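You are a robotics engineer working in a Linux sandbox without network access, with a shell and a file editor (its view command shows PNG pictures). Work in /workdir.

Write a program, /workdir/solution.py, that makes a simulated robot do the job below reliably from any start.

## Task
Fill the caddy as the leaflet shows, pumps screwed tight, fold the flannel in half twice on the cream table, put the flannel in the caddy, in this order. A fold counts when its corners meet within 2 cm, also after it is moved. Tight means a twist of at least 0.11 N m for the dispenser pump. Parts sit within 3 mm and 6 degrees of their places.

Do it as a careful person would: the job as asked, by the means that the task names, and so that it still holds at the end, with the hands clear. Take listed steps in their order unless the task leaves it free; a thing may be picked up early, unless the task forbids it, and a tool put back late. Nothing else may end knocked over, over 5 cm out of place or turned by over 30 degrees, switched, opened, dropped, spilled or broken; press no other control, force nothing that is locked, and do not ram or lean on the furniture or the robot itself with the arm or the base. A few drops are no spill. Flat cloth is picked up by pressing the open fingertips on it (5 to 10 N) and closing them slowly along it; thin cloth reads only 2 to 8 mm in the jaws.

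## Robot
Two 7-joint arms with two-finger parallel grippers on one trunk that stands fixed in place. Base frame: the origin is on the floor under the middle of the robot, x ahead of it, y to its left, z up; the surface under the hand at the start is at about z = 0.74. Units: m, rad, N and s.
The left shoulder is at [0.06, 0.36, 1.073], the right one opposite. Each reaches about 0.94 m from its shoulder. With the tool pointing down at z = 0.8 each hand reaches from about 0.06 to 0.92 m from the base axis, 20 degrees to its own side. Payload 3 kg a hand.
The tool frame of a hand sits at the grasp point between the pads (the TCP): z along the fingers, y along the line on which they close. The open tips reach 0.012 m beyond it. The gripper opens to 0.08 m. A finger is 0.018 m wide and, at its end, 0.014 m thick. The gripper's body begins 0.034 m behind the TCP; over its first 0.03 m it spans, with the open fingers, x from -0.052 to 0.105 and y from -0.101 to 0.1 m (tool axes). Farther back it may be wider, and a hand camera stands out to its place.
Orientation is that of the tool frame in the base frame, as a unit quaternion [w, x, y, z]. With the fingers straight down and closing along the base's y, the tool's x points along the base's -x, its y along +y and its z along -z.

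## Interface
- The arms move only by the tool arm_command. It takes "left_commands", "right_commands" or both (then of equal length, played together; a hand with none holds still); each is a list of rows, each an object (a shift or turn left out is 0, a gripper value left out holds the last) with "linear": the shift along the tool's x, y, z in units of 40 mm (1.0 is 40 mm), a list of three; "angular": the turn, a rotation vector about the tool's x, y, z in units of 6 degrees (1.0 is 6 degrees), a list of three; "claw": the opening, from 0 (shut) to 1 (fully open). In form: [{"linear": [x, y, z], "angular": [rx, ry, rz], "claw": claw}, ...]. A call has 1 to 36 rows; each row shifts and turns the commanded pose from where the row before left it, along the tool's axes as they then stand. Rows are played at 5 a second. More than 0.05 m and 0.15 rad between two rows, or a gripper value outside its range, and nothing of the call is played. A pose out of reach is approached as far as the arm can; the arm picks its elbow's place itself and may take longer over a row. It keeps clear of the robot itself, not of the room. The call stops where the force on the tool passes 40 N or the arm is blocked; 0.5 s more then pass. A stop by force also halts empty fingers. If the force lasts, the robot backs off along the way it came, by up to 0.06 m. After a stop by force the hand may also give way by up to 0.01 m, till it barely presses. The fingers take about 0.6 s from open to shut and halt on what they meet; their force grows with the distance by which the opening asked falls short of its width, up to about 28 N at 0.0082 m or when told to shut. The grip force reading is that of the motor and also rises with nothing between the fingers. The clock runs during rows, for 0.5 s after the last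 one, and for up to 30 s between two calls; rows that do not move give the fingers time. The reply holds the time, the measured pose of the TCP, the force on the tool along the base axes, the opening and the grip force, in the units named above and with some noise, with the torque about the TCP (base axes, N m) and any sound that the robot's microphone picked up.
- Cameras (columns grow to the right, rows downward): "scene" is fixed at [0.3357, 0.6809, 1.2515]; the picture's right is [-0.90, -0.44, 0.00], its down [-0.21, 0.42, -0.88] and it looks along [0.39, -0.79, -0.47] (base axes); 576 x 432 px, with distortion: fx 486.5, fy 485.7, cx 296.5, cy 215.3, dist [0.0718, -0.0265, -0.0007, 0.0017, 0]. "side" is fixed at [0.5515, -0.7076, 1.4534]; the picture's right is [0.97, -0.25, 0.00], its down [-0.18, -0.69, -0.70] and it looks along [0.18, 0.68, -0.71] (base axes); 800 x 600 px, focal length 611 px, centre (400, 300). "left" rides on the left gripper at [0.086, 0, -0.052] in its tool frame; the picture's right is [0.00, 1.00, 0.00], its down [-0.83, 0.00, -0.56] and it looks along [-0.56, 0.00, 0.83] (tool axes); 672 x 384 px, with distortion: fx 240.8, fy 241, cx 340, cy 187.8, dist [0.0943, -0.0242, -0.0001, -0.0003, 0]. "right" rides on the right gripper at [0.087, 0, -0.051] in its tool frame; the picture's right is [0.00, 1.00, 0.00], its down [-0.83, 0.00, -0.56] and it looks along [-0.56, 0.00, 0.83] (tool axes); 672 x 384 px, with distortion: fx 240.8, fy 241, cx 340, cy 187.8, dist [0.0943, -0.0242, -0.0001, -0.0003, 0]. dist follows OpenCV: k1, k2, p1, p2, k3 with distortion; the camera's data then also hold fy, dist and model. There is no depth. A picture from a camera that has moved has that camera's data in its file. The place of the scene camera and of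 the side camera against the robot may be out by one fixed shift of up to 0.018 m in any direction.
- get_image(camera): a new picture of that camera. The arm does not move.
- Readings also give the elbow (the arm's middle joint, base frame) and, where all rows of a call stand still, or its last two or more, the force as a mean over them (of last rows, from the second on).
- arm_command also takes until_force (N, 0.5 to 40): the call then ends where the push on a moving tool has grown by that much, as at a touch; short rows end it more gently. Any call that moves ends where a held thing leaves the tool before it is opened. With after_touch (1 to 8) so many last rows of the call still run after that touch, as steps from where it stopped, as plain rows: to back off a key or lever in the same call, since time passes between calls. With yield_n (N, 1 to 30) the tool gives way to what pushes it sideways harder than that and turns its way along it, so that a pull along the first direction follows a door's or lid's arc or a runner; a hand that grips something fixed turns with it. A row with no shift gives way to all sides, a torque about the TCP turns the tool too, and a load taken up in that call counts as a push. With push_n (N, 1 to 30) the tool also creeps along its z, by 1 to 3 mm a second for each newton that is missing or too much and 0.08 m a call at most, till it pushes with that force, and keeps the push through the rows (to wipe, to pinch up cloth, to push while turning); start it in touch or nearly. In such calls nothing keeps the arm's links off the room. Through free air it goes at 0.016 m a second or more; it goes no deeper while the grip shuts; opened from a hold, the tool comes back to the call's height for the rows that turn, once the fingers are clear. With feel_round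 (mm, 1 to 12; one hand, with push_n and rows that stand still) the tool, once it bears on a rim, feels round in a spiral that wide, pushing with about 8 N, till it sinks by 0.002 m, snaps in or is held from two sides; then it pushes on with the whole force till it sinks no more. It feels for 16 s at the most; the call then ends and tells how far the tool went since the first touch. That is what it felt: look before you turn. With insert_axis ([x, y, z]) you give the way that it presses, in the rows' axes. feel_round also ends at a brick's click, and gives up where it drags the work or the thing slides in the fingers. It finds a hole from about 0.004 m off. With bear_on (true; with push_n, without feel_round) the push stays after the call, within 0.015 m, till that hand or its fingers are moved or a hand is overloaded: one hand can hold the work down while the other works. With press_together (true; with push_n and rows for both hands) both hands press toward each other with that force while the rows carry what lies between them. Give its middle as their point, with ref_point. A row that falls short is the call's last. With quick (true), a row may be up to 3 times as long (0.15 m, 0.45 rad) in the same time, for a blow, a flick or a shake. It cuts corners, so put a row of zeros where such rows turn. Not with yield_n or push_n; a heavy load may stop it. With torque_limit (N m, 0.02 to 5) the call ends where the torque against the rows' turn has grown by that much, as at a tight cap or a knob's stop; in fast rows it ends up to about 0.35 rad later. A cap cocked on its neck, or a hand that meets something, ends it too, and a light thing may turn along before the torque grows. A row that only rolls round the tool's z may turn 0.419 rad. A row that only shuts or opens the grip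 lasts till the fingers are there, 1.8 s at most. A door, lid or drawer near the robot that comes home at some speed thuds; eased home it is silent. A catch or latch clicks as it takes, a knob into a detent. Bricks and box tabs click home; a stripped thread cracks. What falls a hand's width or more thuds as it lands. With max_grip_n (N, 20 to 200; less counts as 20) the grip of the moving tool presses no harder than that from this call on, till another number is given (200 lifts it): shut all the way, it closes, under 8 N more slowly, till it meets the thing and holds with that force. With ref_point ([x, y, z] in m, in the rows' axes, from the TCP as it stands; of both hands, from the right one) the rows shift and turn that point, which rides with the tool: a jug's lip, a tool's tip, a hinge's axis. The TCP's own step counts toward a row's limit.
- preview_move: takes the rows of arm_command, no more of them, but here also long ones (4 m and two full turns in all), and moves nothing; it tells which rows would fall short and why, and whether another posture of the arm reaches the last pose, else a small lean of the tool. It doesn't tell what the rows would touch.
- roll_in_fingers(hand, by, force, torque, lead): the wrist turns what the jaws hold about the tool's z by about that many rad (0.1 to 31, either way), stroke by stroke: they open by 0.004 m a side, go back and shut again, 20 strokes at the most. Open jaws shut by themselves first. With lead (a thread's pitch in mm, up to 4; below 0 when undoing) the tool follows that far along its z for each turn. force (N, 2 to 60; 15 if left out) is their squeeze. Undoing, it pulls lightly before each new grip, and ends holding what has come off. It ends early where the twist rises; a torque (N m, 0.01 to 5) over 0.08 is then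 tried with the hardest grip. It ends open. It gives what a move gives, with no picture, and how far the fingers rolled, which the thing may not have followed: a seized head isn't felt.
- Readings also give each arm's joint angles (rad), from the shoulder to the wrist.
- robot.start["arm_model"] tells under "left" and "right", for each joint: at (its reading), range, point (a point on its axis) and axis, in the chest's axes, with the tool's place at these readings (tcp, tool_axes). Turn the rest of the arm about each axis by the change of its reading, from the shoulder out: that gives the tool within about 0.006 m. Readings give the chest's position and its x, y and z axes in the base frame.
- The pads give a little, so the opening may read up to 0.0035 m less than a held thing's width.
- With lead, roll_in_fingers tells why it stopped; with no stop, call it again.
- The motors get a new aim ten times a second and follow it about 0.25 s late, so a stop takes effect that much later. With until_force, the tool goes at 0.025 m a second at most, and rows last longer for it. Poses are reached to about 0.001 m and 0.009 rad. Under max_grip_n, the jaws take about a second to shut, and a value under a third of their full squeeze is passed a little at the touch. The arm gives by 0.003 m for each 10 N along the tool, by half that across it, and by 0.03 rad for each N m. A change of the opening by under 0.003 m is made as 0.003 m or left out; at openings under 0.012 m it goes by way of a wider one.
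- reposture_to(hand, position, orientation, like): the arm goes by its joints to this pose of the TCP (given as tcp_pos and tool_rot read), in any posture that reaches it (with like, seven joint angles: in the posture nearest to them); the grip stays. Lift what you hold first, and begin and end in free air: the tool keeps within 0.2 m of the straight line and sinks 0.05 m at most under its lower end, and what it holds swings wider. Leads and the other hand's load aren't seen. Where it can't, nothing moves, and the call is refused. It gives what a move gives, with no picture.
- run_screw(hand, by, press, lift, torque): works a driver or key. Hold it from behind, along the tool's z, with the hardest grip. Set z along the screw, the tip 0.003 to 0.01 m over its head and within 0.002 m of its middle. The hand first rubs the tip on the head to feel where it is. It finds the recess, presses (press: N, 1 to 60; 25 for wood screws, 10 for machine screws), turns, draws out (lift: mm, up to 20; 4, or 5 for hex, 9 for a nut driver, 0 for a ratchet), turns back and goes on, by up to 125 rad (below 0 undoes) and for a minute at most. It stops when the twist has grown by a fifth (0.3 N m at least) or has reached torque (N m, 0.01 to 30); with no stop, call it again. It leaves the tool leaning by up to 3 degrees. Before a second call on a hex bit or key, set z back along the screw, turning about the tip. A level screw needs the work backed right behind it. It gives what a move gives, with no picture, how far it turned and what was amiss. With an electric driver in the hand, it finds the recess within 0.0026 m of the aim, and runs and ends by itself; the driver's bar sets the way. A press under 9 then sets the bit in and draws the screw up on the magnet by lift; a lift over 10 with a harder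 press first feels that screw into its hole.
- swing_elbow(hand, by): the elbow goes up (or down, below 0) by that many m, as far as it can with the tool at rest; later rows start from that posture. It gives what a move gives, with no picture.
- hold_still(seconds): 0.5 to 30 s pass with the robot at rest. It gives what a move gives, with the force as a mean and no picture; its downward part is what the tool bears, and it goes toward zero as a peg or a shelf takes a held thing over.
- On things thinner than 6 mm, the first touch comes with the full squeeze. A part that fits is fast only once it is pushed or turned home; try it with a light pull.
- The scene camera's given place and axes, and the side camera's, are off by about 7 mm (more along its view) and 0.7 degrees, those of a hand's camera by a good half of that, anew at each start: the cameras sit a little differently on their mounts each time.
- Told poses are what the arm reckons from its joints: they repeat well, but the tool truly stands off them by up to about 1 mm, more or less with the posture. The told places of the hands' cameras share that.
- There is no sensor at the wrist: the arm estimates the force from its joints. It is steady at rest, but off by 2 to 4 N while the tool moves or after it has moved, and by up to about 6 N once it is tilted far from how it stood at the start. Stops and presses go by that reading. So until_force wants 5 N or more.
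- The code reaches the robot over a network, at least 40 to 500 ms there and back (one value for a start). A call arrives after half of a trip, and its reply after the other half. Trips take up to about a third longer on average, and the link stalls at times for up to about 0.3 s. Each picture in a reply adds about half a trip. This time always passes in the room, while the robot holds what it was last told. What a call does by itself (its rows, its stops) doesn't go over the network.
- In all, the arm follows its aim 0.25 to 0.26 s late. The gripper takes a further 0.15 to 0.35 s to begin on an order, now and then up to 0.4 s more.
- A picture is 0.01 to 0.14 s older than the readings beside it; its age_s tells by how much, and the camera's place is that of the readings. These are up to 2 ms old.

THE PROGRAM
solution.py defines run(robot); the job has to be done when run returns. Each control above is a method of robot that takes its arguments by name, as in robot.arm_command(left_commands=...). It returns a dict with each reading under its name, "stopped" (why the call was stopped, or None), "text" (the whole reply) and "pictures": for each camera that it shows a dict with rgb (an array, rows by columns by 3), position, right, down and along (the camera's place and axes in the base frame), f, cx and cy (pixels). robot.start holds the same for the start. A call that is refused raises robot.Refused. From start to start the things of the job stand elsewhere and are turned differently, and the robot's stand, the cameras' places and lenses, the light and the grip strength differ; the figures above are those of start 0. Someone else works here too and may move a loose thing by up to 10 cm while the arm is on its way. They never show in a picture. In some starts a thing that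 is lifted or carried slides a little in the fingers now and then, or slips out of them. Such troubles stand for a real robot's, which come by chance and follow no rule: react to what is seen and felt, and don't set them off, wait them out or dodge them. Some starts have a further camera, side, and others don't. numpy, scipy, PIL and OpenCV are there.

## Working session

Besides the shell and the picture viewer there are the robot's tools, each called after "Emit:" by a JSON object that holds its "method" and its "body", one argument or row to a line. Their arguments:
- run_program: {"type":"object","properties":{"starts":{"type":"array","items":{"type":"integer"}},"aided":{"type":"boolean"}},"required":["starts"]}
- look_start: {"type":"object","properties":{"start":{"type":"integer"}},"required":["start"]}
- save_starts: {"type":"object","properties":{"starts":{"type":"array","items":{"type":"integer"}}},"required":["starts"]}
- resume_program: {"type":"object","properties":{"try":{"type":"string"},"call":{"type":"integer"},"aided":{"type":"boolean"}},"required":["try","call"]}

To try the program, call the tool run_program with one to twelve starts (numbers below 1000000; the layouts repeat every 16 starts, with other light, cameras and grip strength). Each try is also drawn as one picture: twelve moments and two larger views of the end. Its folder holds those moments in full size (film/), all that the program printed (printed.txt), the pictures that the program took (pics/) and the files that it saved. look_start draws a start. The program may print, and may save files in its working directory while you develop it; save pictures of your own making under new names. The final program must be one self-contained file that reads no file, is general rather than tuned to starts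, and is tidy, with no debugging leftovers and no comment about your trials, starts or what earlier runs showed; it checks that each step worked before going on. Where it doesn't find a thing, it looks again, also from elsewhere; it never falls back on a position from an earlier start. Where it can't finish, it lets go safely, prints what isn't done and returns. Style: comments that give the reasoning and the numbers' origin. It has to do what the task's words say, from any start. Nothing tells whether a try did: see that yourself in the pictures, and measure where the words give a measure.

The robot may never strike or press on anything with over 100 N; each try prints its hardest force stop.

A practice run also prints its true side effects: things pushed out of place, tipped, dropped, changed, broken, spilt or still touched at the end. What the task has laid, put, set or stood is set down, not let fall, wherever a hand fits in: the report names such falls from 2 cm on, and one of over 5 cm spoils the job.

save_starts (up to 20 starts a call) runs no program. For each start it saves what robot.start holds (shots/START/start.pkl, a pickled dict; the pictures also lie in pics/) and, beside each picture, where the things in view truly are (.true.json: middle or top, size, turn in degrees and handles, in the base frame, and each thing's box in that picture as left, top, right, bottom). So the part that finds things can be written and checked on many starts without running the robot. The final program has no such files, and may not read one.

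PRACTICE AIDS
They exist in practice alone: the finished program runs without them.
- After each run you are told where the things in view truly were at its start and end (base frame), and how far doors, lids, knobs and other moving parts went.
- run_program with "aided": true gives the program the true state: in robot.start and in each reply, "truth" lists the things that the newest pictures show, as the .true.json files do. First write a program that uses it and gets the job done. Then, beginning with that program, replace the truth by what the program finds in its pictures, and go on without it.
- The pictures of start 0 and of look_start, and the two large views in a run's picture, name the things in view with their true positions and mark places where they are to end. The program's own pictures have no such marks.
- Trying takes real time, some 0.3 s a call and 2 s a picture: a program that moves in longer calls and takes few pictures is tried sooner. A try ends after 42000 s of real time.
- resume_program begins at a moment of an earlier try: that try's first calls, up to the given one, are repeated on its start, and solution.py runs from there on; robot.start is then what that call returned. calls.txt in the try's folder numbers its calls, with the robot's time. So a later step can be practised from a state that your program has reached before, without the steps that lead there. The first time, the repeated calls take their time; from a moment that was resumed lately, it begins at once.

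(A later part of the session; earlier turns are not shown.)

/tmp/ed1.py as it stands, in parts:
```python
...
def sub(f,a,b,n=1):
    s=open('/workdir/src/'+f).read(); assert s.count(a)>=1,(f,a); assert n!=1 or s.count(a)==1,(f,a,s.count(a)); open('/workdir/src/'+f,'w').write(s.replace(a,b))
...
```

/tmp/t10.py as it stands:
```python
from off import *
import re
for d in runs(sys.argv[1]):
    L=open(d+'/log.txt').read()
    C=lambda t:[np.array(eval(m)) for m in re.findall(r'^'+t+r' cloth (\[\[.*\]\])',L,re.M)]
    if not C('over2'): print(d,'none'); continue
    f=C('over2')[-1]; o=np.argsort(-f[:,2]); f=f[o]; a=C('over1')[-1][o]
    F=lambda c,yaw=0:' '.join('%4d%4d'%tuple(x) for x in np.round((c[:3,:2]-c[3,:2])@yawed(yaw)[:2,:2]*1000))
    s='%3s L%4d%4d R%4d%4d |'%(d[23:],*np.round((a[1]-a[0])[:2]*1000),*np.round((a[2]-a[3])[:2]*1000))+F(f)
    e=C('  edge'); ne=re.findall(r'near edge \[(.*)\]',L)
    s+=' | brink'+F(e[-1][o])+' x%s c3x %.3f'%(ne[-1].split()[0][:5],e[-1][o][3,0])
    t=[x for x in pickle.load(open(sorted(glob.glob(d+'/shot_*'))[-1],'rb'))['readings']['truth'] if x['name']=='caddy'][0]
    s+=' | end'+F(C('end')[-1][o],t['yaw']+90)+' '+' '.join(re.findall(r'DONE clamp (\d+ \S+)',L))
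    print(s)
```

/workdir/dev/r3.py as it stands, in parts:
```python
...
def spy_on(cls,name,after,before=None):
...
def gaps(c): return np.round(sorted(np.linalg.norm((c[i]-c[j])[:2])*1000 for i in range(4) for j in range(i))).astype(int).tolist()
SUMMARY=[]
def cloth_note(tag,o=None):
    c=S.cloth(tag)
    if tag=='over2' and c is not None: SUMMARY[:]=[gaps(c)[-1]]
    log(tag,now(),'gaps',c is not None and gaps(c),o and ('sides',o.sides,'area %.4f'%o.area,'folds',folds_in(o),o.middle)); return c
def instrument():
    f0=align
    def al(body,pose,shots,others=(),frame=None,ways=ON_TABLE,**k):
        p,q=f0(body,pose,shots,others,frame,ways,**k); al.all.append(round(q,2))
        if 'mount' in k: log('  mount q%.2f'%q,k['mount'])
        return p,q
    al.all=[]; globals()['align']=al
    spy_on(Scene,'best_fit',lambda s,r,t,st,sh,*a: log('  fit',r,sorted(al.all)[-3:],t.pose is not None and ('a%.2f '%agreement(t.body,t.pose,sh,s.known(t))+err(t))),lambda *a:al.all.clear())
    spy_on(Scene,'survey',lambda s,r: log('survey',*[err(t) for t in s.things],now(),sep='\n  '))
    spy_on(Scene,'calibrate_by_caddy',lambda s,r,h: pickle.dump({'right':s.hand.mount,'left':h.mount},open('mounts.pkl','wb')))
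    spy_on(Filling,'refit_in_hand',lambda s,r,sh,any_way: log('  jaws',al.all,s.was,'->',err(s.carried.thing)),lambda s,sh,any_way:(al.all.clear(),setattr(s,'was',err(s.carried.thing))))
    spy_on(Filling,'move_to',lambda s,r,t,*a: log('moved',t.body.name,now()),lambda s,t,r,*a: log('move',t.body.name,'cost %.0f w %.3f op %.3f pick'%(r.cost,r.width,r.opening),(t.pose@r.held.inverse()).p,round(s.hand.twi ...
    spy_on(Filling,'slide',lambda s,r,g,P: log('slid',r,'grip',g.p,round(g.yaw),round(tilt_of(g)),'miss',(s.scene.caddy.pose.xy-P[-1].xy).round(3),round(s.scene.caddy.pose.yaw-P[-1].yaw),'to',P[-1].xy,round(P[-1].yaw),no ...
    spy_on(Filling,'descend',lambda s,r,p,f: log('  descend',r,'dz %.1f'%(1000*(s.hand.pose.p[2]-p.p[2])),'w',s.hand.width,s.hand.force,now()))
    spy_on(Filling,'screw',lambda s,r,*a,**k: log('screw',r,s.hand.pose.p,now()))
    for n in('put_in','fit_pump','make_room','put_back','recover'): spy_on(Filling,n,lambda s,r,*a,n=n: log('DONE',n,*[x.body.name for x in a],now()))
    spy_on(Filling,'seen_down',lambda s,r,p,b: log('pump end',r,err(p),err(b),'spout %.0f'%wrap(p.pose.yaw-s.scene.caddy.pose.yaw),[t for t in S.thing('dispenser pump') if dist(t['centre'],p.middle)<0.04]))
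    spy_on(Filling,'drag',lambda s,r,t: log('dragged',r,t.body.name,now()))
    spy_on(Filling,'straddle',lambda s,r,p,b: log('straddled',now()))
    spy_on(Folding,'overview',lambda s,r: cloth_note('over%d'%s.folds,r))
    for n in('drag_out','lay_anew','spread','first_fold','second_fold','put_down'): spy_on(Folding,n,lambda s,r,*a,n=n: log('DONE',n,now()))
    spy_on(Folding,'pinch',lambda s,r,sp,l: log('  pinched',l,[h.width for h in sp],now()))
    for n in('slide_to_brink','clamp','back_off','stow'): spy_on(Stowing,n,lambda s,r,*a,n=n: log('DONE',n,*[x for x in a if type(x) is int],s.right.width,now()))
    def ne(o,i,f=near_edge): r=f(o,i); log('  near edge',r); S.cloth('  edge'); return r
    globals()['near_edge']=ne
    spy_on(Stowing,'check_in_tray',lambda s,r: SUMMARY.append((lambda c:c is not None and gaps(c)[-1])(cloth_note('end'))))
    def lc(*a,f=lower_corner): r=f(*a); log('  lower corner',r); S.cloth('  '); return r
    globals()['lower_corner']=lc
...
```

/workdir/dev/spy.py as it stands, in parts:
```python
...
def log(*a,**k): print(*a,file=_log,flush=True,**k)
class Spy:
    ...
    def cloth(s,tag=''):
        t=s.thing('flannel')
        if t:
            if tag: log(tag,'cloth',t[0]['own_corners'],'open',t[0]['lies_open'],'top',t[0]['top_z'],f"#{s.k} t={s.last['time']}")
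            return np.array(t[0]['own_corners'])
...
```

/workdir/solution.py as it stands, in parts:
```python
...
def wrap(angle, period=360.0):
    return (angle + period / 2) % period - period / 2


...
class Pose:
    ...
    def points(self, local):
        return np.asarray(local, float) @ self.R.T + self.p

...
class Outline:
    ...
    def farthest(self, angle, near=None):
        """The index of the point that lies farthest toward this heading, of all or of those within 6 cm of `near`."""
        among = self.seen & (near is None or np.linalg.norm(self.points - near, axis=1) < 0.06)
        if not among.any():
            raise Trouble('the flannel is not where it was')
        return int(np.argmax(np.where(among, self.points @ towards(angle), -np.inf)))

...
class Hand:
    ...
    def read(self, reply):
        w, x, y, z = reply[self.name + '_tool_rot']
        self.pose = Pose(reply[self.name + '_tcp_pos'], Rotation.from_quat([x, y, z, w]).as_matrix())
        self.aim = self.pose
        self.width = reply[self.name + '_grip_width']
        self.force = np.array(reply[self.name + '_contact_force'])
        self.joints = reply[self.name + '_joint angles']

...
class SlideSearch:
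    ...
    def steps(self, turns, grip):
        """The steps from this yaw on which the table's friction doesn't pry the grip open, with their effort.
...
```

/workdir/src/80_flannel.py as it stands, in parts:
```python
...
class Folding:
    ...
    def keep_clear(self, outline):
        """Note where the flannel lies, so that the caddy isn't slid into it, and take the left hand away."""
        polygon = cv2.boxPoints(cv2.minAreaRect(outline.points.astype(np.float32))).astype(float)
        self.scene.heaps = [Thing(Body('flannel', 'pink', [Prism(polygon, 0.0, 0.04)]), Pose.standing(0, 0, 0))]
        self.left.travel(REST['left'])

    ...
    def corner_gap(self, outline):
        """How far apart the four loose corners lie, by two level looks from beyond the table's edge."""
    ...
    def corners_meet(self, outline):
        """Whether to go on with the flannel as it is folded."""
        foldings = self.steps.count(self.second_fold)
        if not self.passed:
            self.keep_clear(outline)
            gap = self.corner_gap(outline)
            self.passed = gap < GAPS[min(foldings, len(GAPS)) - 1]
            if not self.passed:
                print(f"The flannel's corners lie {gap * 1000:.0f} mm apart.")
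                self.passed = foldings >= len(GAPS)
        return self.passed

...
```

```bash
cd /workdir; cat /tmp/ed1.py; python3 - <<'E'
exec(open('/tmp/ed1.py').read())
sub('src/80_flannel.py','''        """Whether to go on with the flannel as it is folded."""
        foldings = self.steps.count(self.second_fold)
        if not self.passed:
            self.keep_clear(outline)
            gap = self.corner_gap(outline)
''','''        """Whether to go on with the flannel as it is folded. If the level looks fail, the outline has to do."""
        foldings = self.steps.count(self.second_fold)
        if not self.passed:
            self.keep_clear(outline)
            self.passed = True
            gap = self.corner_gap(outline)
''')
sub('dev/r3.py',"for n in('drag_out','lay_anew','spread',","for n in('drag_out','lay_anew','open_out','spread',")
sub('dev/r3.py',"    if tag=='over2' and c is not None: SUMMARY[:]=[gaps(c)[-1]]\n","")
sub('dev/r3.py',"    spy_on(Folding,'pinch',","""    spy_on(Folding,'corner_gap',lambda s,r,o: SUMMARY.append((gaps(S.cloth('fold'))[-1],round(r*1000))),lambda s,o: log('CORNER n%d'%S.n,o.points[o.farthest(wrap(o.yaw,90)-135)].round(4).tolist(),round(wrap(o.yaw,90),1)))
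    spy_on(Folding,'pinch',""")
E
cat src/[0-9]*.py dev/spy.py dev/r3.py > solution.py; python3 -m py_compile solution.py; cat /tmp/both.sh; /tmp/both.sh 0 2 2>&1 | tail -8
```

```text
import re
def sub(f,a,b,n=1):
    s=open('/workdir/src/'+f).read(); assert s.count(a)>=1,(f,a); assert n!=1 or s.count(a)==1,(f,a,s.count(a)); open('/workdir/src/'+f,'w').write(s.replace(a,b))
def cut(f,a,b,new):
    s=open('/workdir/src/'+f).read(); i=s.index(a); j=s.index(b,i) if b else len(s); open('/workdir/src/'+f,'w').write(s[:i]+new+s[j:])
#!/bin/bash
cd /workdir; f=${3:-dev/sim.py}
./py $f "range($1,$2,2)" > /tmp/s0.txt 2>&1 & ./py $f "range($1+1,$2,2)" > /tmp/s1.txt 2>&1; wait; sort -n /tmp/s0.txt /tmp/s1.txt
0 SLIDE(-36,17,40) soap 9/64 wash 0/-14 tion 0/-90 pump 0/2 STRADDLE pump 0/8 STRADDLE SLIDE(13,-37,-29) ROOM -0.179 near -0.191 tray 0.744 off -23,-20,10 low 3.4 [] t146 cpu7
1 soap 0/-101 wash 0/-5 tion 10/-73 SLIDE(-15,53,-10) SLIDE(-109,-2,-29) pump 0/23 STRADDLE pump 0/29 STRADDLE SLIDE(89,-17,29) SLIDE(15,-33,10) ROOM -0.171 near -0.234 tray 0.773 off -20,0,0 low 3.5 [] t171 cpu8Traceback (most recent call last):
  File "<stdin>", line 2, in <module>
  File "<string>", line 3, in sub
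FileNotFoundError: [Errno 2] No such file or directory: '/workdir/src/src/80_flannel.py'
```

```bash
cd /workdir; python3 - <<'E'
exec(open('/tmp/ed1.py').read())
sub('80_flannel.py','''        """Whether to go on with the flannel as it is folded."""
        foldings = self.steps.count(self.second_fold)
        if not self.passed:
            self.keep_clear(outline)
            gap = self.corner_gap(outline)
''','''        """Whether to go on with the flannel as it is folded. If the level looks fail, the outline has to do."""
        foldings = self.steps.count(self.second_fold)
        if not self.passed:
            self.keep_clear(outline)
            self.passed = True
            gap = self.corner_gap(outline)
''')
R='../dev/r3.py'
sub(R,"for n in('drag_out','lay_anew','spread',","for n in('drag_out','lay_anew','open_out','spread',")
sub(R,"    if tag=='over2' and c is not None: SUMMARY[:]=[gaps(c)[-1]]\n","")
sub(R,"    spy_on(Folding,'pinch',","""    spy_on(Folding,'corner_gap',lambda s,r,o: SUMMARY.append((gaps(S.cloth('fold'))[-1],round(r*1000))),lambda s,o: log('CORNER n%d'%S.n,o.points[o.farthest(wrap(o.yaw,90)-135)].round(4).tolist(),round(wrap(o.yaw,90),1)))
    spy_on(Folding,'pinch',""")
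E
cat src/[0-9]*.py dev/spy.py dev/r3.py > solution.py; python3 -m py_compile solution.py && grep -c "CORNER" solution.py
```

```text
1
```

Emit:
{"method": "run_program", "body": {
  "starts": [288,289,290,291,292,293,294,295,296,297,298,299],
  "aided": true
}}

```text
start 288: the program ran to its end; ended at 625 s after 219 calls; force stops 0; side effects: none; picture: runs/047_start288/film.png
truly, at the start (base frame, m): caddy middle [0.823, -0.261, 0.755], turned -95.0 degrees; hand wash bottle middle [0.597, -0.214, 0.789], turned -89.0 degrees; hand lotion bottle middle [0.65, -0.313, 0.789], turned -86.0 degrees; soap bar middle [0.634, -0.119, 0.771], turned -3.0 degrees; dispenser pump middle [0.64, -0.386, 0.805], turned -90.0 degrees; dispenser pump middle [0.641, -0.446, 0.805], turned -90.0 degrees; flannel middle [0.765, 0.273, 0.761], its own corners [[0.864, 0.296, 0.744], [0.808, 0.173, 0.743], [0.818, 0.22, 0.769], [0.692, 0.39, 0.743]], 31% lying open; cream table top [0.915, -0.02, 0.74], turned -90.0 degrees; caddy top [0.82, -0.292, 0.746], turned -95.0 degrees; pump holder middle [0.648, -0.416, 0.777], turned -90.0 degrees
truly, at the end (base frame, m): caddy middle [0.8, -0.28, 0.755], turned -85.0 degrees; hand wash bottle middle [0.724, -0.189, 0.795], turned -174.0 degrees; hand lotion bottle middle [0.859, -0.178, 0.795], turned 5.0 degrees; soap bar middle [0.791, -0.184, 0.777], turned -85.0 degrees; dispenser pump middle [0.852, -0.179, 0.822], turned -78.0 degrees; dispenser pump middle [0.717, -0.19, 0.822], turned -82.0 degrees; flannel middle [0.795, -0.311, 0.76], its own corners [[0.727, -0.367, 0.771], [0.732, -0.371, 0.763], [0.727, -0.375, 0.754], [0.722, -0.372, 0.749]], 26% lying open; cream table top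 [0.915, -0.02, 0.74], turned -90.0 degrees; caddy top [0.802, -0.311, 0.746], turned -85.0 degrees; pump holder middle [0.648, -0.416, 0.777], turned -90.0 degrees
[(5, 5), 10] 2614 624.4

start 289: the program ran to its end; ended at 614 s after 229 calls; force stops 0; side effects: none; picture: runs/047_start289/film.png
truly, at the start (base frame, m): caddy middle [0.837, -0.288, 0.755], turned -62.0 degrees; hand wash bottle middle [0.614, -0.2, 0.789], turned -79.0 degrees; hand lotion bottle middle [0.643, -0.324, 0.789], turned -70.0 degrees; soap bar middle [0.639, -0.087, 0.771], turned 14.0 degrees; dispenser pump middle [0.629, -0.403, 0.805], turned -101.0 degrees; dispenser pump middle [0.618, -0.462, 0.805], turned -101.0 degrees; flannel middle [0.765, 0.273, 0.761], its own corners [[0.864, 0.296, 0.744], [0.808, 0.173, 0.743], [0.818, 0.22, 0.769], [0.692, 0.39, 0.743]], 31% lying open; cream table top [0.915, -0.02, 0.74], turned -90.0 degrees; caddy top [0.851, -0.316, 0.746], turned -62.0 degrees; pump holder middle [0.63, -0.434, 0.777], turned -101.0 degrees
truly, at the end (base frame, m): caddy middle [0.822, -0.278, 0.755], turned -71.0 degrees; hand wash bottle middle [0.726, -0.21, 0.795], turned -70.0 degrees; hand lotion bottle middle [0.855, -0.166, 0.795], turned 18.0 degrees; soap bar middle [0.791, -0.188, 0.777], turned 109.0 degrees; dispenser pump middle [0.848, -0.168, 0.822], turned -69.0 degrees; dispenser pump middle [0.719, -0.214, 0.822], turned -65.0 degrees; flannel middle [0.823, -0.316, 0.759], its own corners [[0.776, -0.396, 0.769], [0.782, -0.398, 0.761], [0.779, -0.396, 0.755], [0.778, -0.393, 0.749]], 27% lying open; cream table top [0.915, -0.02, 0.74], turned -90.0 degrees; caddy top [0.832, -0.307, 0.746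], turned -71.0 degrees; pump holder middle [0.63, -0.434, 0.777], turned -101.0 degrees
[(3, 3), 6] 2535 613.9

start 290: the program ran to its end; ended at 1565 s after 562 calls; force stops 1, the hardest at 40 N; side effects: none; picture: runs/047_start290/film.png
truly, at the start (base frame, m): caddy middle [0.829, -0.226, 0.755], turned -111.0 degrees; hand wash bottle middle [0.649, -0.221, 0.789], turned -93.0 degrees; hand lotion bottle middle [0.616, -0.29, 0.789], turned -80.0 degrees; soap bar middle [0.667, -0.001, 0.771], turned 22.0 degrees; dispenser pump middle [0.657, -0.442, 0.805], turned -111.0 degrees; dispenser pump middle [0.636, -0.499, 0.805], turned -111.0 degrees; flannel middle [0.765, 0.273, 0.761], its own corners [[0.864, 0.296, 0.744], [0.808, 0.173, 0.743], [0.818, 0.22, 0.769], [0.692, 0.39, 0.743]], 31% lying open; cream table top [0.915, -0.02, 0.74], turned -90.0 degrees; caddy top [0.818, -0.255, 0.746], turned -111.0 degrees; pump holder middle [0.653, -0.473, 0.777], turned -111.0 degrees
truly, at the end (base frame, m): caddy middle [0.829, -0.229, 0.755], turned -112.0 degrees; hand wash bottle middle [0.8, -0.115, 0.795], turned -22.0 degrees; hand lotion bottle middle [0.927, -0.165, 0.795], turned -112.0 degrees; soap bar middle [0.864, -0.14, 0.777], turned 68.0 degrees; dispenser pump middle [0.92, -0.162, 0.822], turned -112.0 degrees; dispenser pump middle [0.793, -0.113, 0.822], turned -111.0 degrees; flannel middle [0.817, -0.247, 0.758], its own corners [[0.719, -0.265, 0.764], [0.727, -0.258, 0.765], [0.742, -0.271, 0.761], [0.733, -0.279, 0.753]], 29% lying open; cream table top [0.915, -0.02, 0.74], turned -90.0 degrees; caddy top [0.817, -0.258, 0.746], turned -112.0 degrees; pump holder middle [0.653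, -0.473, 0.777], turned -111.0 degrees
The flannel's corners lie 16 mm apart.
The flannel's corners lie 50 mm apart.
Trying again: the flannel does not come to lie neatly
Trying again: the flannel is not between the fingers
The flannel's corners lie 26 mm apart.
The flannel's corners lie 31 mm apart.
[(14, 16), (27, 50), (18, 26), (30, 31), 24] 9136 1564.9

start 291: the program ran to its end; ended at 704 s after 253 calls; force stops 0; side effects: none; picture: runs/047_start291/film.png
truly, at the start (base frame, m): caddy middle [0.831, -0.212, 0.755], turned -93.0 degrees; hand wash bottle middle [0.656, -0.208, 0.789], turned -117.0 degrees; hand lotion bottle middle [0.664, -0.309, 0.789], turned -105.0 degrees; soap bar middle [0.654, -0.003, 0.771], turned 16.0 degrees; dispenser pump middle [0.674, -0.449, 0.805], turned -122.0 degrees; dispenser pump middle [0.642, -0.501, 0.805], turned -122.0 degrees; flannel middle [0.765, 0.273, 0.761], its own corners [[0.864, 0.297, 0.744], [0.808, 0.173, 0.743], [0.818, 0.22, 0.769], [0.692, 0.39, 0.743]], 31% lying open; cream table top [0.915, -0.02, 0.74], turned -90.0 degrees; caddy top [0.829, -0.243, 0.746], turned -93.0 degrees; pump holder middle [0.664, -0.479, 0.777], turned -122.0 degrees
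truly, at the end (base frame, m): caddy middle [0.824, -0.228, 0.755], turned -94.0 degrees; hand wash bottle middle [0.762, -0.128, 0.795], turned 177.0 degrees; hand lotion bottle middle [0.898, -0.136, 0.795], turned -94.0 degrees; soap bar middle [0.83, -0.133, 0.777], turned -94.0 degrees; dispenser pump middle [0.89, -0.137, 0.822], turned -83.0 degrees; dispenser pump middle [0.755, -0.129, 0.822], turned -83.0 degrees; flannel middle [0.812, -0.262, 0.759], its own corners [[0.737, -0.315, 0.77], [0.744, -0.323, 0.761], [0.739, -0.318, 0.754], [0.739, -0.312, 0.749]], 27% lying open; cream table top [0.915, -0.02, 0.74], turned -90.0 degrees; caddy top [0.822, -0.259, 0.746], turned -94.0 degrees; pump holder middle [0.664, -0.479, 0.777], turned -122.0 degrees
[(8, 7), 12] 2927 704.0

start 292: the program ran to its end; ended at 723 s after 291 calls; force stops 0; side effects: none; picture: runs/047_start292/film.png
truly, at the start (base frame, m): caddy middle [0.851, -0.329, 0.755], turned -92.0 degrees; hand wash bottle middle [0.633, -0.181, 0.789], turned -79.0 degrees; hand lotion bottle middle [0.636, -0.295, 0.789], turned -102.0 degrees; soap bar middle [0.705, -0.157, 0.771], turned 8.0 degrees; dispenser pump middle [0.639, -0.427, 0.805], turned -108.0 degrees; dispenser pump middle [0.62, -0.484, 0.805], turned -108.0 degrees; flannel middle [0.765, 0.273, 0.761], its own corners [[0.864, 0.296, 0.744], [0.808, 0.173, 0.743], [0.818, 0.22, 0.769], [0.692, 0.39, 0.743]], 31% lying open; cream table top [0.915, -0.02, 0.74], turned -90.0 degrees; caddy top [0.85, -0.36, 0.746], turned -92.0 degrees; pump holder middle [0.636, -0.457, 0.777], turned -108.0 degrees
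truly, at the end (base frame, m): caddy middle [0.828, -0.309, 0.755], turned -92.0 degrees; hand wash bottle middle [0.763, -0.212, 0.795], turned -92.0 degrees; hand lotion bottle middle [0.899, -0.214, 0.795], turned -92.0 degrees; soap bar middle [0.831, -0.214, 0.777], turned -92.0 degrees; dispenser pump middle [0.891, -0.215, 0.822], turned -87.0 degrees; dispenser pump middle [0.755, -0.212, 0.822], turned -84.0 degrees; flannel middle [0.819, -0.338, 0.759], its own corners [[0.743, -0.389, 0.768], [0.752, -0.402, 0.761], [0.748, -0.393, 0.754], [0.748, -0.392, 0.749]], 28% lying open; cream table top [0.915, -0.02, 0.74], turned -90.0 degrees; caddy top [0.828, -0.34, 0.746], turned -92.0 degrees; pump holder middle [0.636, -0.457, 0.777], turned -108.0 degrees
Trying again: the caddy is not where it was
Trying again: the hand wash slipped out of the fingers
[(10, 11), 16] 3026 722.6

start 293: the program ran to its end; ended at 665 s after 230 calls; force stops 0; side effects: none; picture: runs/047_start293/film.png
truly, at the start (base frame, m): caddy middle [0.816, -0.211, 0.755], turned -87.0 degrees; hand wash bottle middle [0.613, -0.192, 0.789], turned -92.0 degrees; hand lotion bottle middle [0.647, -0.305, 0.789], turned -75.0 degrees; soap bar middle [0.597, -0.13, 0.771], turned 3.0 degrees; dispenser pump middle [0.677, -0.401, 0.805], turned -122.0 degrees; dispenser pump middle [0.645, -0.451, 0.805], turned -122.0 degrees; flannel middle [0.765, 0.273, 0.761], its own corners [[0.864, 0.297, 0.744], [0.808, 0.173, 0.743], [0.818, 0.22, 0.769], [0.692, 0.39, 0.743]], 31% lying open; cream table top [0.915, -0.02, 0.74], turned -90.0 degrees; caddy top [0.818, -0.242, 0.746], turned -87.0 degrees; pump holder middle [0.667, -0.43, 0.777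], turned -122.0 degrees
truly, at the end (base frame, m): caddy middle [0.816, -0.23, 0.755], turned -98.0 degrees; hand wash bottle middle [0.76, -0.125, 0.795], turned -97.0 degrees; hand lotion bottle middle [0.895, -0.144, 0.795], turned -8.0 degrees; soap bar middle [0.828, -0.135, 0.777], turned 82.0 degrees; dispenser pump middle [0.888, -0.144, 0.822], turned -93.0 degrees; dispenser pump middle [0.753, -0.125, 0.822], turned -95.0 degrees; flannel middle [0.803, -0.265, 0.76], its own corners [[0.728, -0.317, 0.768], [0.737, -0.319, 0.761], [0.729, -0.323, 0.755], [0.729, -0.32, 0.749]], 26% lying open; cream table top [0.915, -0.02, 0.74], turned -90.0 degrees; caddy top [0.812, -0.261, 0.746], turned -98.0 degrees; pump holder middle [0.667, -0.43, 0.777], turned -122.0 degrees
[(9, 9), 9] 2777 665.1

start 294: the program ran to its end; ended at 614 s after 220 calls; force stops 0; side effects: none; picture: runs/047_start294/film.png
truly, at the start (base frame, m): caddy middle [0.826, -0.237, 0.755], turned -108.0 degrees; hand wash bottle middle [0.612, -0.203, 0.789], turned -68.0 degrees; hand lotion bottle middle [0.608, -0.318, 0.789], turned -85.0 degrees; soap bar middle [0.604, -0.095, 0.771], turned 28.0 degrees; dispenser pump middle [0.72, -0.471, 0.805], turned -97.0 degrees; dispenser pump middle [0.713, -0.531, 0.805], turned -97.0 degrees; flannel middle [0.765, 0.273, 0.761], its own corners [[0.864, 0.296, 0.744], [0.808, 0.173, 0.743], [0.818, 0.22, 0.769], [0.692, 0.39, 0.743]], 31% lying open; cream table top [0.915, -0.02, 0.74], turned -90.0 degrees; caddy top [0.816, -0.267, 0.746], turned -108.0 degrees; pump holder middle [0.723, -0.502, 0.777], turned -97.0 degrees
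truly, at the end (base frame, m): caddy middle [0.823, -0.277, 0.755], turned -108.0 degrees; hand wash bottle middle [0.787, -0.164, 0.795], turned -107.0 degrees; hand lotion bottle middle [0.916, -0.205, 0.795], turned -108.0 degrees; soap bar middle [0.852, -0.185, 0.777], turned 72.0 degrees; dispenser pump middle [0.909, -0.203, 0.822], turned -102.0 degrees; dispenser pump middle [0.78, -0.162, 0.822], turned -106.0 degrees; flannel middle [0.808, -0.303, 0.759], its own corners [[0.719, -0.326, 0.767], [0.726, -0.344, 0.761], [0.724, -0.336, 0.755], [0.719, -0.334, 0.749]], 27% lying open; cream table top [0.915, -0.02, 0.74], turned -90.0 degrees; caddy top [0.814, -0.306, 0.746], turned -108.0 degrees; pump holder middle [0.723, -0.502, 0.777], turned -97.0 degrees
[(10, 10), 19] 2562 613.6

start 295: the program ran to its end; ended at 621 s after 229 calls; force stops 0; side effects: none; picture: runs/047_start295/film.png
truly, at the start (base frame, m): caddy middle [0.822, -0.213, 0.755], turned -98.0 degrees; hand wash bottle middle [0.655, -0.182, 0.789], turned -87.0 degrees; hand lotion bottle middle [0.608, -0.307, 0.789], turned -91.0 degrees; soap bar middle [0.636, -0.024, 0.771], turned 32.0 degrees; dispenser pump middle [0.629, -0.402, 0.805], turned -98.0 degrees; dispenser pump middle [0.621, -0.462, 0.805], turned -98.0 degrees; flannel middle [0.765, 0.273, 0.761], its own corners [[0.864, 0.297, 0.744], [0.808, 0.173, 0.743], [0.818, 0.22, 0.769], [0.692, 0.39, 0.743]], 31% lying open; cream table top [0.915, -0.02, 0.74], turned -90.0 degrees; caddy top [0.817, -0.244, 0.746], turned -98.0 degrees; pump holder middle [0.632, -0.433, 0.777], turned -98.0 degrees
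truly, at the end (base frame, m): caddy middle [0.814, -0.216, 0.755], turned -99.0 degrees; hand wash bottle middle [0.761, -0.11, 0.795], turned -99.0 degrees; hand lotion bottle middle [0.895, -0.131, 0.795], turned -9.0 degrees; soap bar middle [0.828, -0.121, 0.777], turned 81.0 degrees; dispenser pump middle [0.888, -0.131, 0.822], turned -88.0 degrees; dispenser pump middle [0.754, -0.11, 0.822], turned -91.0 degrees; flannel middle [0.805, -0.249, 0.758], its own corners [[0.729, -0.292, 0.77], [0.73, -0.304, 0.762], [0.724, -0.297, 0.754], [0.724, -0.293, 0.749]], 28% lying open; cream table top [0.915, -0.02, 0.74], turned -90.0 degrees; caddy top [0.809, -0.247, 0.746], turned -99.0 degrees; pump holder middle [0.632, -0.433, 0.777], turned -98.0 degrees
[(8, 9), 13] 2616 621.4

start 296: the program ran to its end; ended at 712 s after 246 calls; force stops 0; side effects: none; picture: runs/047_start296/film.png
truly, at the start (base frame, m): caddy middle [0.852, -0.306, 0.755], turned -106.0 degrees; hand wash bottle middle [0.65, -0.189, 0.789], turned -106.0 degrees; hand lotion bottle middle [0.673, -0.277, 0.789], turned -104.0 degrees; soap bar middle [0.721, -0.101, 0.771], turned 0.0 degrees; dispenser pump middle [0.655, -0.45, 0.805], turned -90.0 degrees; dispenser pump middle [0.655, -0.51, 0.805], turned -90.0 degrees; flannel middle [0.765, 0.273, 0.761], its own corners [[0.864, 0.297, 0.744], [0.808, 0.173, 0.743], [0.818, 0.22, 0.769], [0.692, 0.39, 0.743]], 31% lying open; cream table top [0.915, -0.02, 0.74], turned -90.0 degrees; caddy top [0.843, -0.336, 0.746], turned -106.0 degrees; pump holder middle [0.662, -0.48, 0.777], turned -90.0 degrees
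truly, at the end (base frame, m): caddy middle [0.824, -0.289, 0.755], turned -95.0 degrees; hand wash bottle middle [0.764, -0.186, 0.795], turned 175.0 degrees; hand lotion bottle middle [0.9, -0.198, 0.795], turned -95.0 degrees; soap bar middle [0.832, -0.192, 0.777], turned -95.0 degrees; dispenser pump middle [0.893, -0.198, 0.822], turned -94.0 degrees; dispenser pump middle [0.757, -0.185, 0.822], turned -94.0 degrees; flannel middle [0.815, -0.32, 0.759], its own corners [[0.742, -0.374, 0.771], [0.748, -0.38, 0.762], [0.739, -0.374, 0.755], [0.739, -0.371, 0.749]], 27% lying open; cream table top [0.915, -0.02, 0.74], turned -90.0 degrees; caddy top [0.821, -0.32, 0.746], turned -95.0 degrees; pump holder middle [0.662, -0.48, 0.777], turned -90.0 degrees
[(8, 11), 13] 3062 712.1

start 297: the program ran to its end; ended at 626 s after 219 calls; force stops 0; side effects: none; picture: runs/047_start297/film.png
truly, at the start (base frame, m): caddy middle [0.839, -0.325, 0.755], turned -75.0 degrees; hand wash bottle middle [0.636, -0.204, 0.789], turned -79.0 degrees; hand lotion bottle middle [0.614, -0.285, 0.789], turned -64.0 degrees; soap bar middle [0.719, -0.008, 0.771], turned -9.0 degrees; dispenser pump middle [0.627, -0.363, 0.805], turned -90.0 degrees; dispenser pump middle [0.627, -0.423, 0.805], turned -90.0 degrees; flannel middle [0.765, 0.273, 0.761], its own corners [[0.864, 0.297, 0.744], [0.808, 0.173, 0.743], [0.818, 0.22, 0.769], [0.692, 0.39, 0.743]], 31% lying open; cream table top [0.915, -0.02, 0.74], turned -90.0 degrees; caddy top [0.847, -0.355, 0.746], turned -75.0 degrees; pump holder middle [0.634, -0.393, 0.777], turned -90.0 degrees
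truly, at the end (base frame, m): caddy middle [0.817, -0.316, 0.755], turned -66.0 degrees; hand wash bottle middle [0.716, -0.256, 0.795], turned 25.0 degrees; hand lotion bottle middle [0.838, -0.201, 0.795], turned 25.0 degrees; soap bar middle [0.778, -0.23, 0.777], turned -66.0 degrees; dispenser pump middle [0.832, -0.204, 0.822], turned -64.0 degrees; dispenser pump middle [0.71, -0.26, 0.822], turned -58.0 degrees; flannel middle [0.822, -0.345, 0.758], its own corners [[0.776, -0.42, 0.77], [0.788, -0.433, 0.762], [0.782, -0.427, 0.755], [0.782, -0.423, 0.749]], 28% lying open; cream table top [0.915, -0.02, 0.74], turned -90.0 degrees; caddy top [0.83, -0.345, 0.746], turned -66.0 degrees; pump holder middle [0.634, -0.393, 0.777], turned -90.0 degrees
[(12, 12), 18] 2576 625.7

start 298: the program ran to its end; ended at 653 s after 230 calls; force stops 0; side effects: none; picture: runs/047_start298/film.png
truly, at the start (base frame, m): caddy middle [0.791, -0.174, 0.755], turned -97.0 degrees; hand wash bottle middle [0.631, -0.203, 0.789], turned -83.0 degrees; hand lotion bottle middle [0.622, -0.326, 0.789], turned -71.0 degrees; soap bar middle [0.634, -0.068, 0.771], turned -27.0 degrees; dispenser pump middle [0.625, -0.404, 0.805], turned -103.0 degrees; dispenser pump middle [0.611, -0.463, 0.805], turned -103.0 degrees; flannel middle [0.765, 0.273, 0.761], its own corners [[0.864, 0.297, 0.744], [0.808, 0.173, 0.743], [0.818, 0.22, 0.769], [0.692, 0.39, 0.743]], 31% lying open; cream table top [0.915, -0.02, 0.74], turned -90.0 degrees; caddy top [0.788, -0.205, 0.746], turned -97.0 degrees; pump holder middle [0.625, -0.435, 0.777], turned -103.0 degrees
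truly, at the end (base frame, m): caddy middle [0.787, -0.197, 0.755], turned -87.0 degrees; hand wash bottle middle [0.715, -0.104, 0.795], turned -86.0 degrees; hand lotion bottle middle [0.851, -0.097, 0.795], turned 3.0 degrees; soap bar middle [0.783, -0.101, 0.777], turned 93.0 degrees; dispenser pump middle [0.844, -0.099, 0.822], turned -79.0 degrees; dispenser pump middle [0.708, -0.106, 0.822], turned -71.0 degrees; flannel middle [0.777, -0.232, 0.76], its own corners [[0.711, -0.295, 0.77], [0.717, -0.297, 0.762], [0.71, -0.297, 0.755], [0.711, -0.295, 0.749]], 26% lying open; cream table top [0.915, -0.02, 0.74], turned -90.0 degrees; caddy top [0.789, -0.228, 0.746], turned -87.0 degrees; pump holder middle [0.625, -0.435, 0.777], turned -103.0 degrees
[(6, 6), 7] 2622 652.5

start 299: the program ran to its end; ended at 1005 s after 409 calls; force stops 0; side effects: none; picture: runs/047_start299/film.png
truly, at the start (base frame, m): caddy middle [0.851, -0.273, 0.755], turned -112.0 degrees; hand wash bottle middle [0.655, -0.184, 0.789], turned -67.0 degrees; hand lotion bottle middle [0.64, -0.303, 0.789], turned -53.0 degrees; soap bar middle [0.637, -0.066, 0.771], turned -25.0 degrees; dispenser pump middle [0.647, -0.439, 0.805], turned -91.0 degrees; dispenser pump middle [0.646, -0.499, 0.805], turned -91.0 degrees; flannel middle [0.765, 0.273, 0.761], its own corners [[0.864, 0.297, 0.744], [0.808, 0.173, 0.743], [0.818, 0.22, 0.769], [0.692, 0.39, 0.743]], 31% lying open; cream table top [0.915, -0.02, 0.74], turned -90.0 degrees; caddy top [0.84, -0.302, 0.746], turned -112.0 degrees; pump holder middle [0.654, -0.469, 0.777], turned -91.0 degrees
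truly, at the end (base frame, m): caddy middle [0.831, -0.279, 0.755], turned -102.0 degrees; hand wash bottle middle [0.785, -0.17, 0.795], turned -102.0 degrees; hand lotion bottle middle [0.918, -0.199, 0.795], turned -102.0 degrees; soap bar middle [0.851, -0.185, 0.777], turned -102.0 degrees; dispenser pump middle [0.911, -0.197, 0.822], turned -99.0 degrees; dispenser pump middle [0.778, -0.168, 0.822], turned -100.0 degrees; flannel middle [0.814, -0.314, 0.758], its own corners [[0.739, -0.364, 0.755], [0.737, -0.362, 0.749], [0.73, -0.354, 0.766], [0.741, -0.366, 0.761]], 28% lying open; cream table top [0.915, -0.02, 0.74], turned -90.0 degrees; caddy top [0.825, -0.309, 0.746], turned -102.0 degrees; pump holder middle [0.654, -0.469, 0.777], turned -91.0 degrees
The flannel's corners lie 16 mm apart.
The flannel's corners lie 45 mm apart.
Trying again: the flannel does not come to lie neatly
[(11, 16), (24, 45), (10, 10), 16] 5557 1004.6
```

```bash
cd /workdir; ./py /tmp/t10.py 047; grep -v " shot \|^  fit\|^  jaws\|descend" runs/047_start290/log.txt | sed -n '/DONE make_room/,$p' | grep -v "^   cloth\|lower corner\|gaps" | cut -c1-190
```

```text
288 L   1 -25 R   0   3 |  -3   4    1   1   -1   1 | brink -15   4   -9   1   -4   0 x0.515 c3x 0.532 | end   5   5   10   0    5  -3 20 0.01
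289 L   0 -25 R  -2   2 |  -3   0   -2  -1   -2   2 | brink -15  -3  -12  -4   -4  -1 x0.513 c3x 0.532 | end  -3  -2    2  -6    0  -3 20 0.0102
290 L   3 -34 R   3   9 | -12  28    1  24    2   9 | brink -26  20  -11  21   -4   8 x0.515 c3x 0.542 | end   5   9   24   3   18  -8 20 0.0091
291 L   2 -24 R  -3   1 |  -5  -2    1  -6   -4   0 | brink -15  -3   -7  -7   -5  -2 x0.512 c3x 0.532 | end  -2  -3    6 -11    0  -6 20 0.0102
292 L   0 -23 R  -3   4 |  -4   1   -1  -9   -3   1 | brink -13   0   -7  -9   -4   0 x0.515 c3x 0.531 | end  -5   3    4 -10    0  -1 20 0.0112
293 L   1 -24 R  -1   4 |  -5   8    2   6   -2   2 | brink -14   6   -6   5   -2   0 x0.514 c3x 0.530 | end  -1   3    8   2    0  -3 20 0.0094
294 L   1 -25 R  -3   4 |  -4   5    0  -4   -4   3 | brink -14   4   -7  -6   -6   2 x0.514 c3x 0.533 | end  -2   8   10  -7    5   0 20 0.0106
295 L  -1 -24 R  -4   3 |  -3   2    0  -4   -5   2 | brink -24   0  -19  -6  -10   1 x0.513 c3x 0.538 | end   5   2    8 -10    1  -4 20 0.0104
296 L   2 -22 R  -6   4 |  -5   1   -1  -1   -7   3 | brink -14   0   -8  -2   -8   1 x0.516 c3x 0.533 | end   3  -3   10  -8    0  -3 20 0.0108
297 L  -1 -23 R  -6   2 |  -6   1   -4 -11   -7   0 | brink -17   2  -11 -12   -9  -2 x0.517 c3x 0.534 | end  -4   5    1 -12   -2  -4 20 0.0107
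298 L  -1 -29 R  -4   5 |  -3   0    1   0   -4   3 | brink -12  -2   -7  -2   -3  -1 x0.514 c3x 0.528 | end   0   0    6  -2   -1  -2 20 0.01
299 L  -1 -29 R   3   4 |  -6   6    2   0    1   2 | brink -16   6   -7   1   -5   2 x0.515 c3x 0.534 | end  -9   6    5  -3    2  -2 20 0.0093
DONE make_room #145 t=526
over0 cloth [[0.864, 0.296, 0.744], [0.808, 0.173, 0.743], [0.818, 0.22, 0.769], [0.692, 0.39, 0.743]] open 0.31 top 0.798 #147 t=530.2
DONE drag_out #155 t=557
over0 cloth [[0.621, 0.271, 0.743], [0.781, 0.278, 0.743], [0.851, 0.135, 0.745], [0.625, 0.004, 0.743]] open 0.55 top 0.78 #157 t=561.0
  pinched 1 [0.0042, 0.0137] #165 t=576
DONE spread #168 t=587
over0 cloth [[0.826, 0.269, 0.763], [0.639, 0.276, 0.743], [0.642, -0.004, 0.743], [0.843, 0.002, 0.758]] open 0.85 top 0.764 #170 t=591.8
  pinched 1 [0.0042, 0.0042] #178 t=607
DONE first_fold #187 t=626
over1 cloth [[0.612, 0.273, 0.743], [0.615, 0.249, 0.75], [0.598, -0.001, 0.747], [0.603, -0.004, 0.743]] open 0.51 top 0.765 #189 t=630.4
  pinched 2 [0.0068] #196 t=644
DONE second_fold #201 t=653
over2 cloth [[0.599, 0.007, 0.767], [0.609, -0.001, 0.756], [0.597, 0.006, 0.748], [0.603, 0.005, 0.743]] open 0.27 top 0.781 #203 t=655.9
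CORNER n57 [0.5995, 0.0051] -3.5
fold cloth [[0.599, 0.007, 0.767], [0.609, -0.001, 0.756], [0.597, 0.006, 0.748], [0.603, 0.005, 0.743]] open 0.27 top 0.781 #210 t=673.9
DONE lay_anew #219 t=708
over0 cloth [[0.659, -0.009, 0.769], [0.678, 0.25, 0.754], [0.736, 0.362, 0.743], [0.643, 0.245, 0.743]] open 0.44 top 0.774 #221 t=710.8
  pinched 1 [0.0049] #232 t=740
DONE open_out #235 t=753
over0 cloth [[0.856, 0.006, 0.767], [0.664, 0.045, 0.745], [0.688, 0.322, 0.743], [0.799, 0.259, 0.748]] open 0.77 top 0.767 #237 t=757.2
  pinched 1 [0.0034, 0.0038] #245 t=774
DONE first_fold #254 t=793
over1 cloth [[0.559, 0.002, 0.746], [0.577, 0.002, 0.751], [0.624, 0.251, 0.756], [0.614, 0.273, 0.743]] open 0.54 top 0.764 #256 t=797.3
  pinched 2 [0.0068] #263 t=811
DONE second_fold #268 t=820
over2 cloth [[0.559, 0.01, 0.744], [0.577, 0.009, 0.749], [0.573, 0.013, 0.754], [0.555, 0.024, 0.756]] open 0.29 top 0.785 #272 t=825.6
CORNER n74 [0.5615, 0.0131] -13.3
fold cloth [[0.559, 0.01, 0.744], [0.577, 0.009, 0.749], [0.573, 0.013, 0.754], [0.555, 0.024, 0.756]] open 0.29 top 0.785 #279 t=843.1
#292 t=883.3 stopped in row 4 (left hand): the held thing left the tool; the commanded pose is now the measured one
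DONE lay_anew #297 t=903
over0 cloth [[0.568, 0.196, 0.748], [0.789, 0.342, 0.756], [0.574, 0.189, 0.743], [0.68, -0.012, 0.749]] open 0.48 top 0.774 #299 t=905.8
  pinched 1 [0.0049] #318 t=952
DONE open_out #321 t=963
over0 cloth [[0.773, 0.242, 0.764], [0.718, 0.312, 0.749], [0.778, 0.231, 0.76], [0.882, 0.0, 0.757]] open 0.32 top 0.775 #323 t=967.3
DONE lay_anew #336 t=1005
over0 cloth [[0.589, 0.258, 0.746], [0.657, -0.006, 0.743], [0.562, 0.155, 0.743], [0.766, 0.341, 0.744]] open 0.54 top 0.767 #338 t=1008.3
  pinched 1 [0.003] #357 t=1054
DONE open_out #360 t=1065
DONE put_down #360 t=1065
over0 cloth [[0.61, 0.144, 0.745], [0.845, -0.003, 0.743], [0.737, 0.231, 0.748], [0.782, 0.358, 0.743]] open 0.72 top 0.768 #362 t=1069.8
  ! lay_anew the flannel is not between the fingers #376 t=1111
DONE put_down #376 t=1111
over0 cloth [[0.614, 0.159, 0.746], [0.839, -0.005, 0.743], [0.737, 0.232, 0.748], [0.785, 0.367, 0.743]] open 0.71 top 0.768 #378 t=1115.1
  pinched 1 [0.0049, 0.0042] #386 t=1131
DONE first_fold #395 t=1151
over1 cloth [[0.605, 0.012, 0.752], [0.607, 0.004, 0.744], [0.62, 0.283, 0.743], [0.623, 0.246, 0.749]] open 0.52 top 0.768 #397 t=1155.4
  pinched 2 [0.0068] #404 t=1169
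DONE second_fold #409 t=1179
over2 cloth [[0.604, 0.02, 0.749], [0.608, 0.013, 0.743], [0.595, 0.026, 0.764], [0.61, 0.017, 0.761]] open 0.28 top 0.779 #411 t=1181.1
CORNER n96 [0.5971, 0.0214] -8.7
fold cloth [[0.604, 0.02, 0.749], [0.608, 0.013, 0.743], [0.595, 0.026, 0.764], [0.61, 0.017, 0.761]] open 0.28 top 0.779 #418 t=1198.3
DONE lay_anew #427 t=1232
over0 cloth [[0.73, 0.359, 0.745], [0.6, 0.214, 0.743], [0.68, -0.027, 0.759], [0.631, 0.232, 0.746]] open 0.45 top 0.785 #429 t=1235.1
  pinched 1 [0.0061] #440 t=1260
DONE open_out #443 t=1273
over0 cloth [[0.757, 0.359, 0.744], [0.775, 0.254, 0.748], [0.858, 0.022, 0.75], [0.817, 0.265, 0.756]] open 0.37 top 0.776 #445 t=1277.5
DONE lay_anew #462 t=1330
over0 cloth [[0.684, -0.001, 0.757], [0.657, 0.252, 0.76], [0.686, 0.37, 0.743], [0.593, 0.215, 0.743]] open 0.44 top 0.766 #464 t=1333.4
  pinched 1 [0.0068] #475 t=1358
DONE open_out #478 t=1370
over0 cloth [[0.864, 0.006, 0.743], [0.862, 0.251, 0.775], [0.637, 0.274, 0.743], [0.664, -0.003, 0.743]] open 0.81 top 0.777 #480 t=1374.1
  pinched 1 [0.0042, 0.0042] #488 t=1395
DONE first_fold #497 t=1414
over1 cloth [[0.577, -0.001, 0.743], [0.619, 0.272, 0.749], [0.622, 0.238, 0.749], [0.58, 0.008, 0.749]] open 0.52 top 0.769 #499 t=1418.4
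  pinched 2 [0.0068] #506 t=1431
DONE second_fold #511 t=1441
over2 cloth [[0.578, 0.008, 0.743], [0.566, 0.036, 0.76], [0.579, 0.032, 0.756], [0.58, 0.017, 0.749]] open 0.28 top 0.78 #513 t=1444.3
CORNER n116 [0.5769, 0.0139] -17.6
fold cloth [[0.578, 0.008, 0.743], [0.566, 0.036, 0.76], [0.579, 0.032, 0.756], [0.58, 0.017, 0.749]] open 0.28 top 0.78 #520 t=1461.9
DONE recover #532 t=1485
slid True grip [0.127 0.    0.024] -90 0 miss [-0.    -0.001] 0 to [ 0.8287 -0.2284] -112 #532 t=1485
DONE put_back #532 t=1485
over2 cloth [[0.578, 0.008, 0.743], [0.566, 0.036, 0.76], [0.579, 0.032, 0.756], [0.58, 0.017, 0.749]] open 0.28 top 0.78 #534 t=1490.3
  near edge [0.5759 0.0661]
  edge cloth [[0.578, 0.008, 0.743], [0.566, 0.036, 0.76], [0.579, 0.032, 0.756], [0.58, 0.017, 0.749]] open 0.28 top 0.78 #539 t=1501.2
DONE slide_to_brink 0.0798 #545 t=1519
  near edge [0.5153 0.0429]
  edge cloth [[0.542, -0.004, 0.729], [0.516, 0.016, 0.751], [0.531, 0.017, 0.75], [0.538, 0.004, 0.738]] open 0.27 top 0.778 #547 t=1525.1
DONE clamp 20 0.0091 #552 t=1539
DONE back_off 0.0357 #557 t=1555
DONE stow 0.0357 #557 t=1555
end cloth [[0.719, -0.265, 0.764], [0.727, -0.258, 0.765], [0.742, -0.271, 0.761], [0.733, -0.279, 0.753]] open 0.29 top 0.781 #560 t=1560.0
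```

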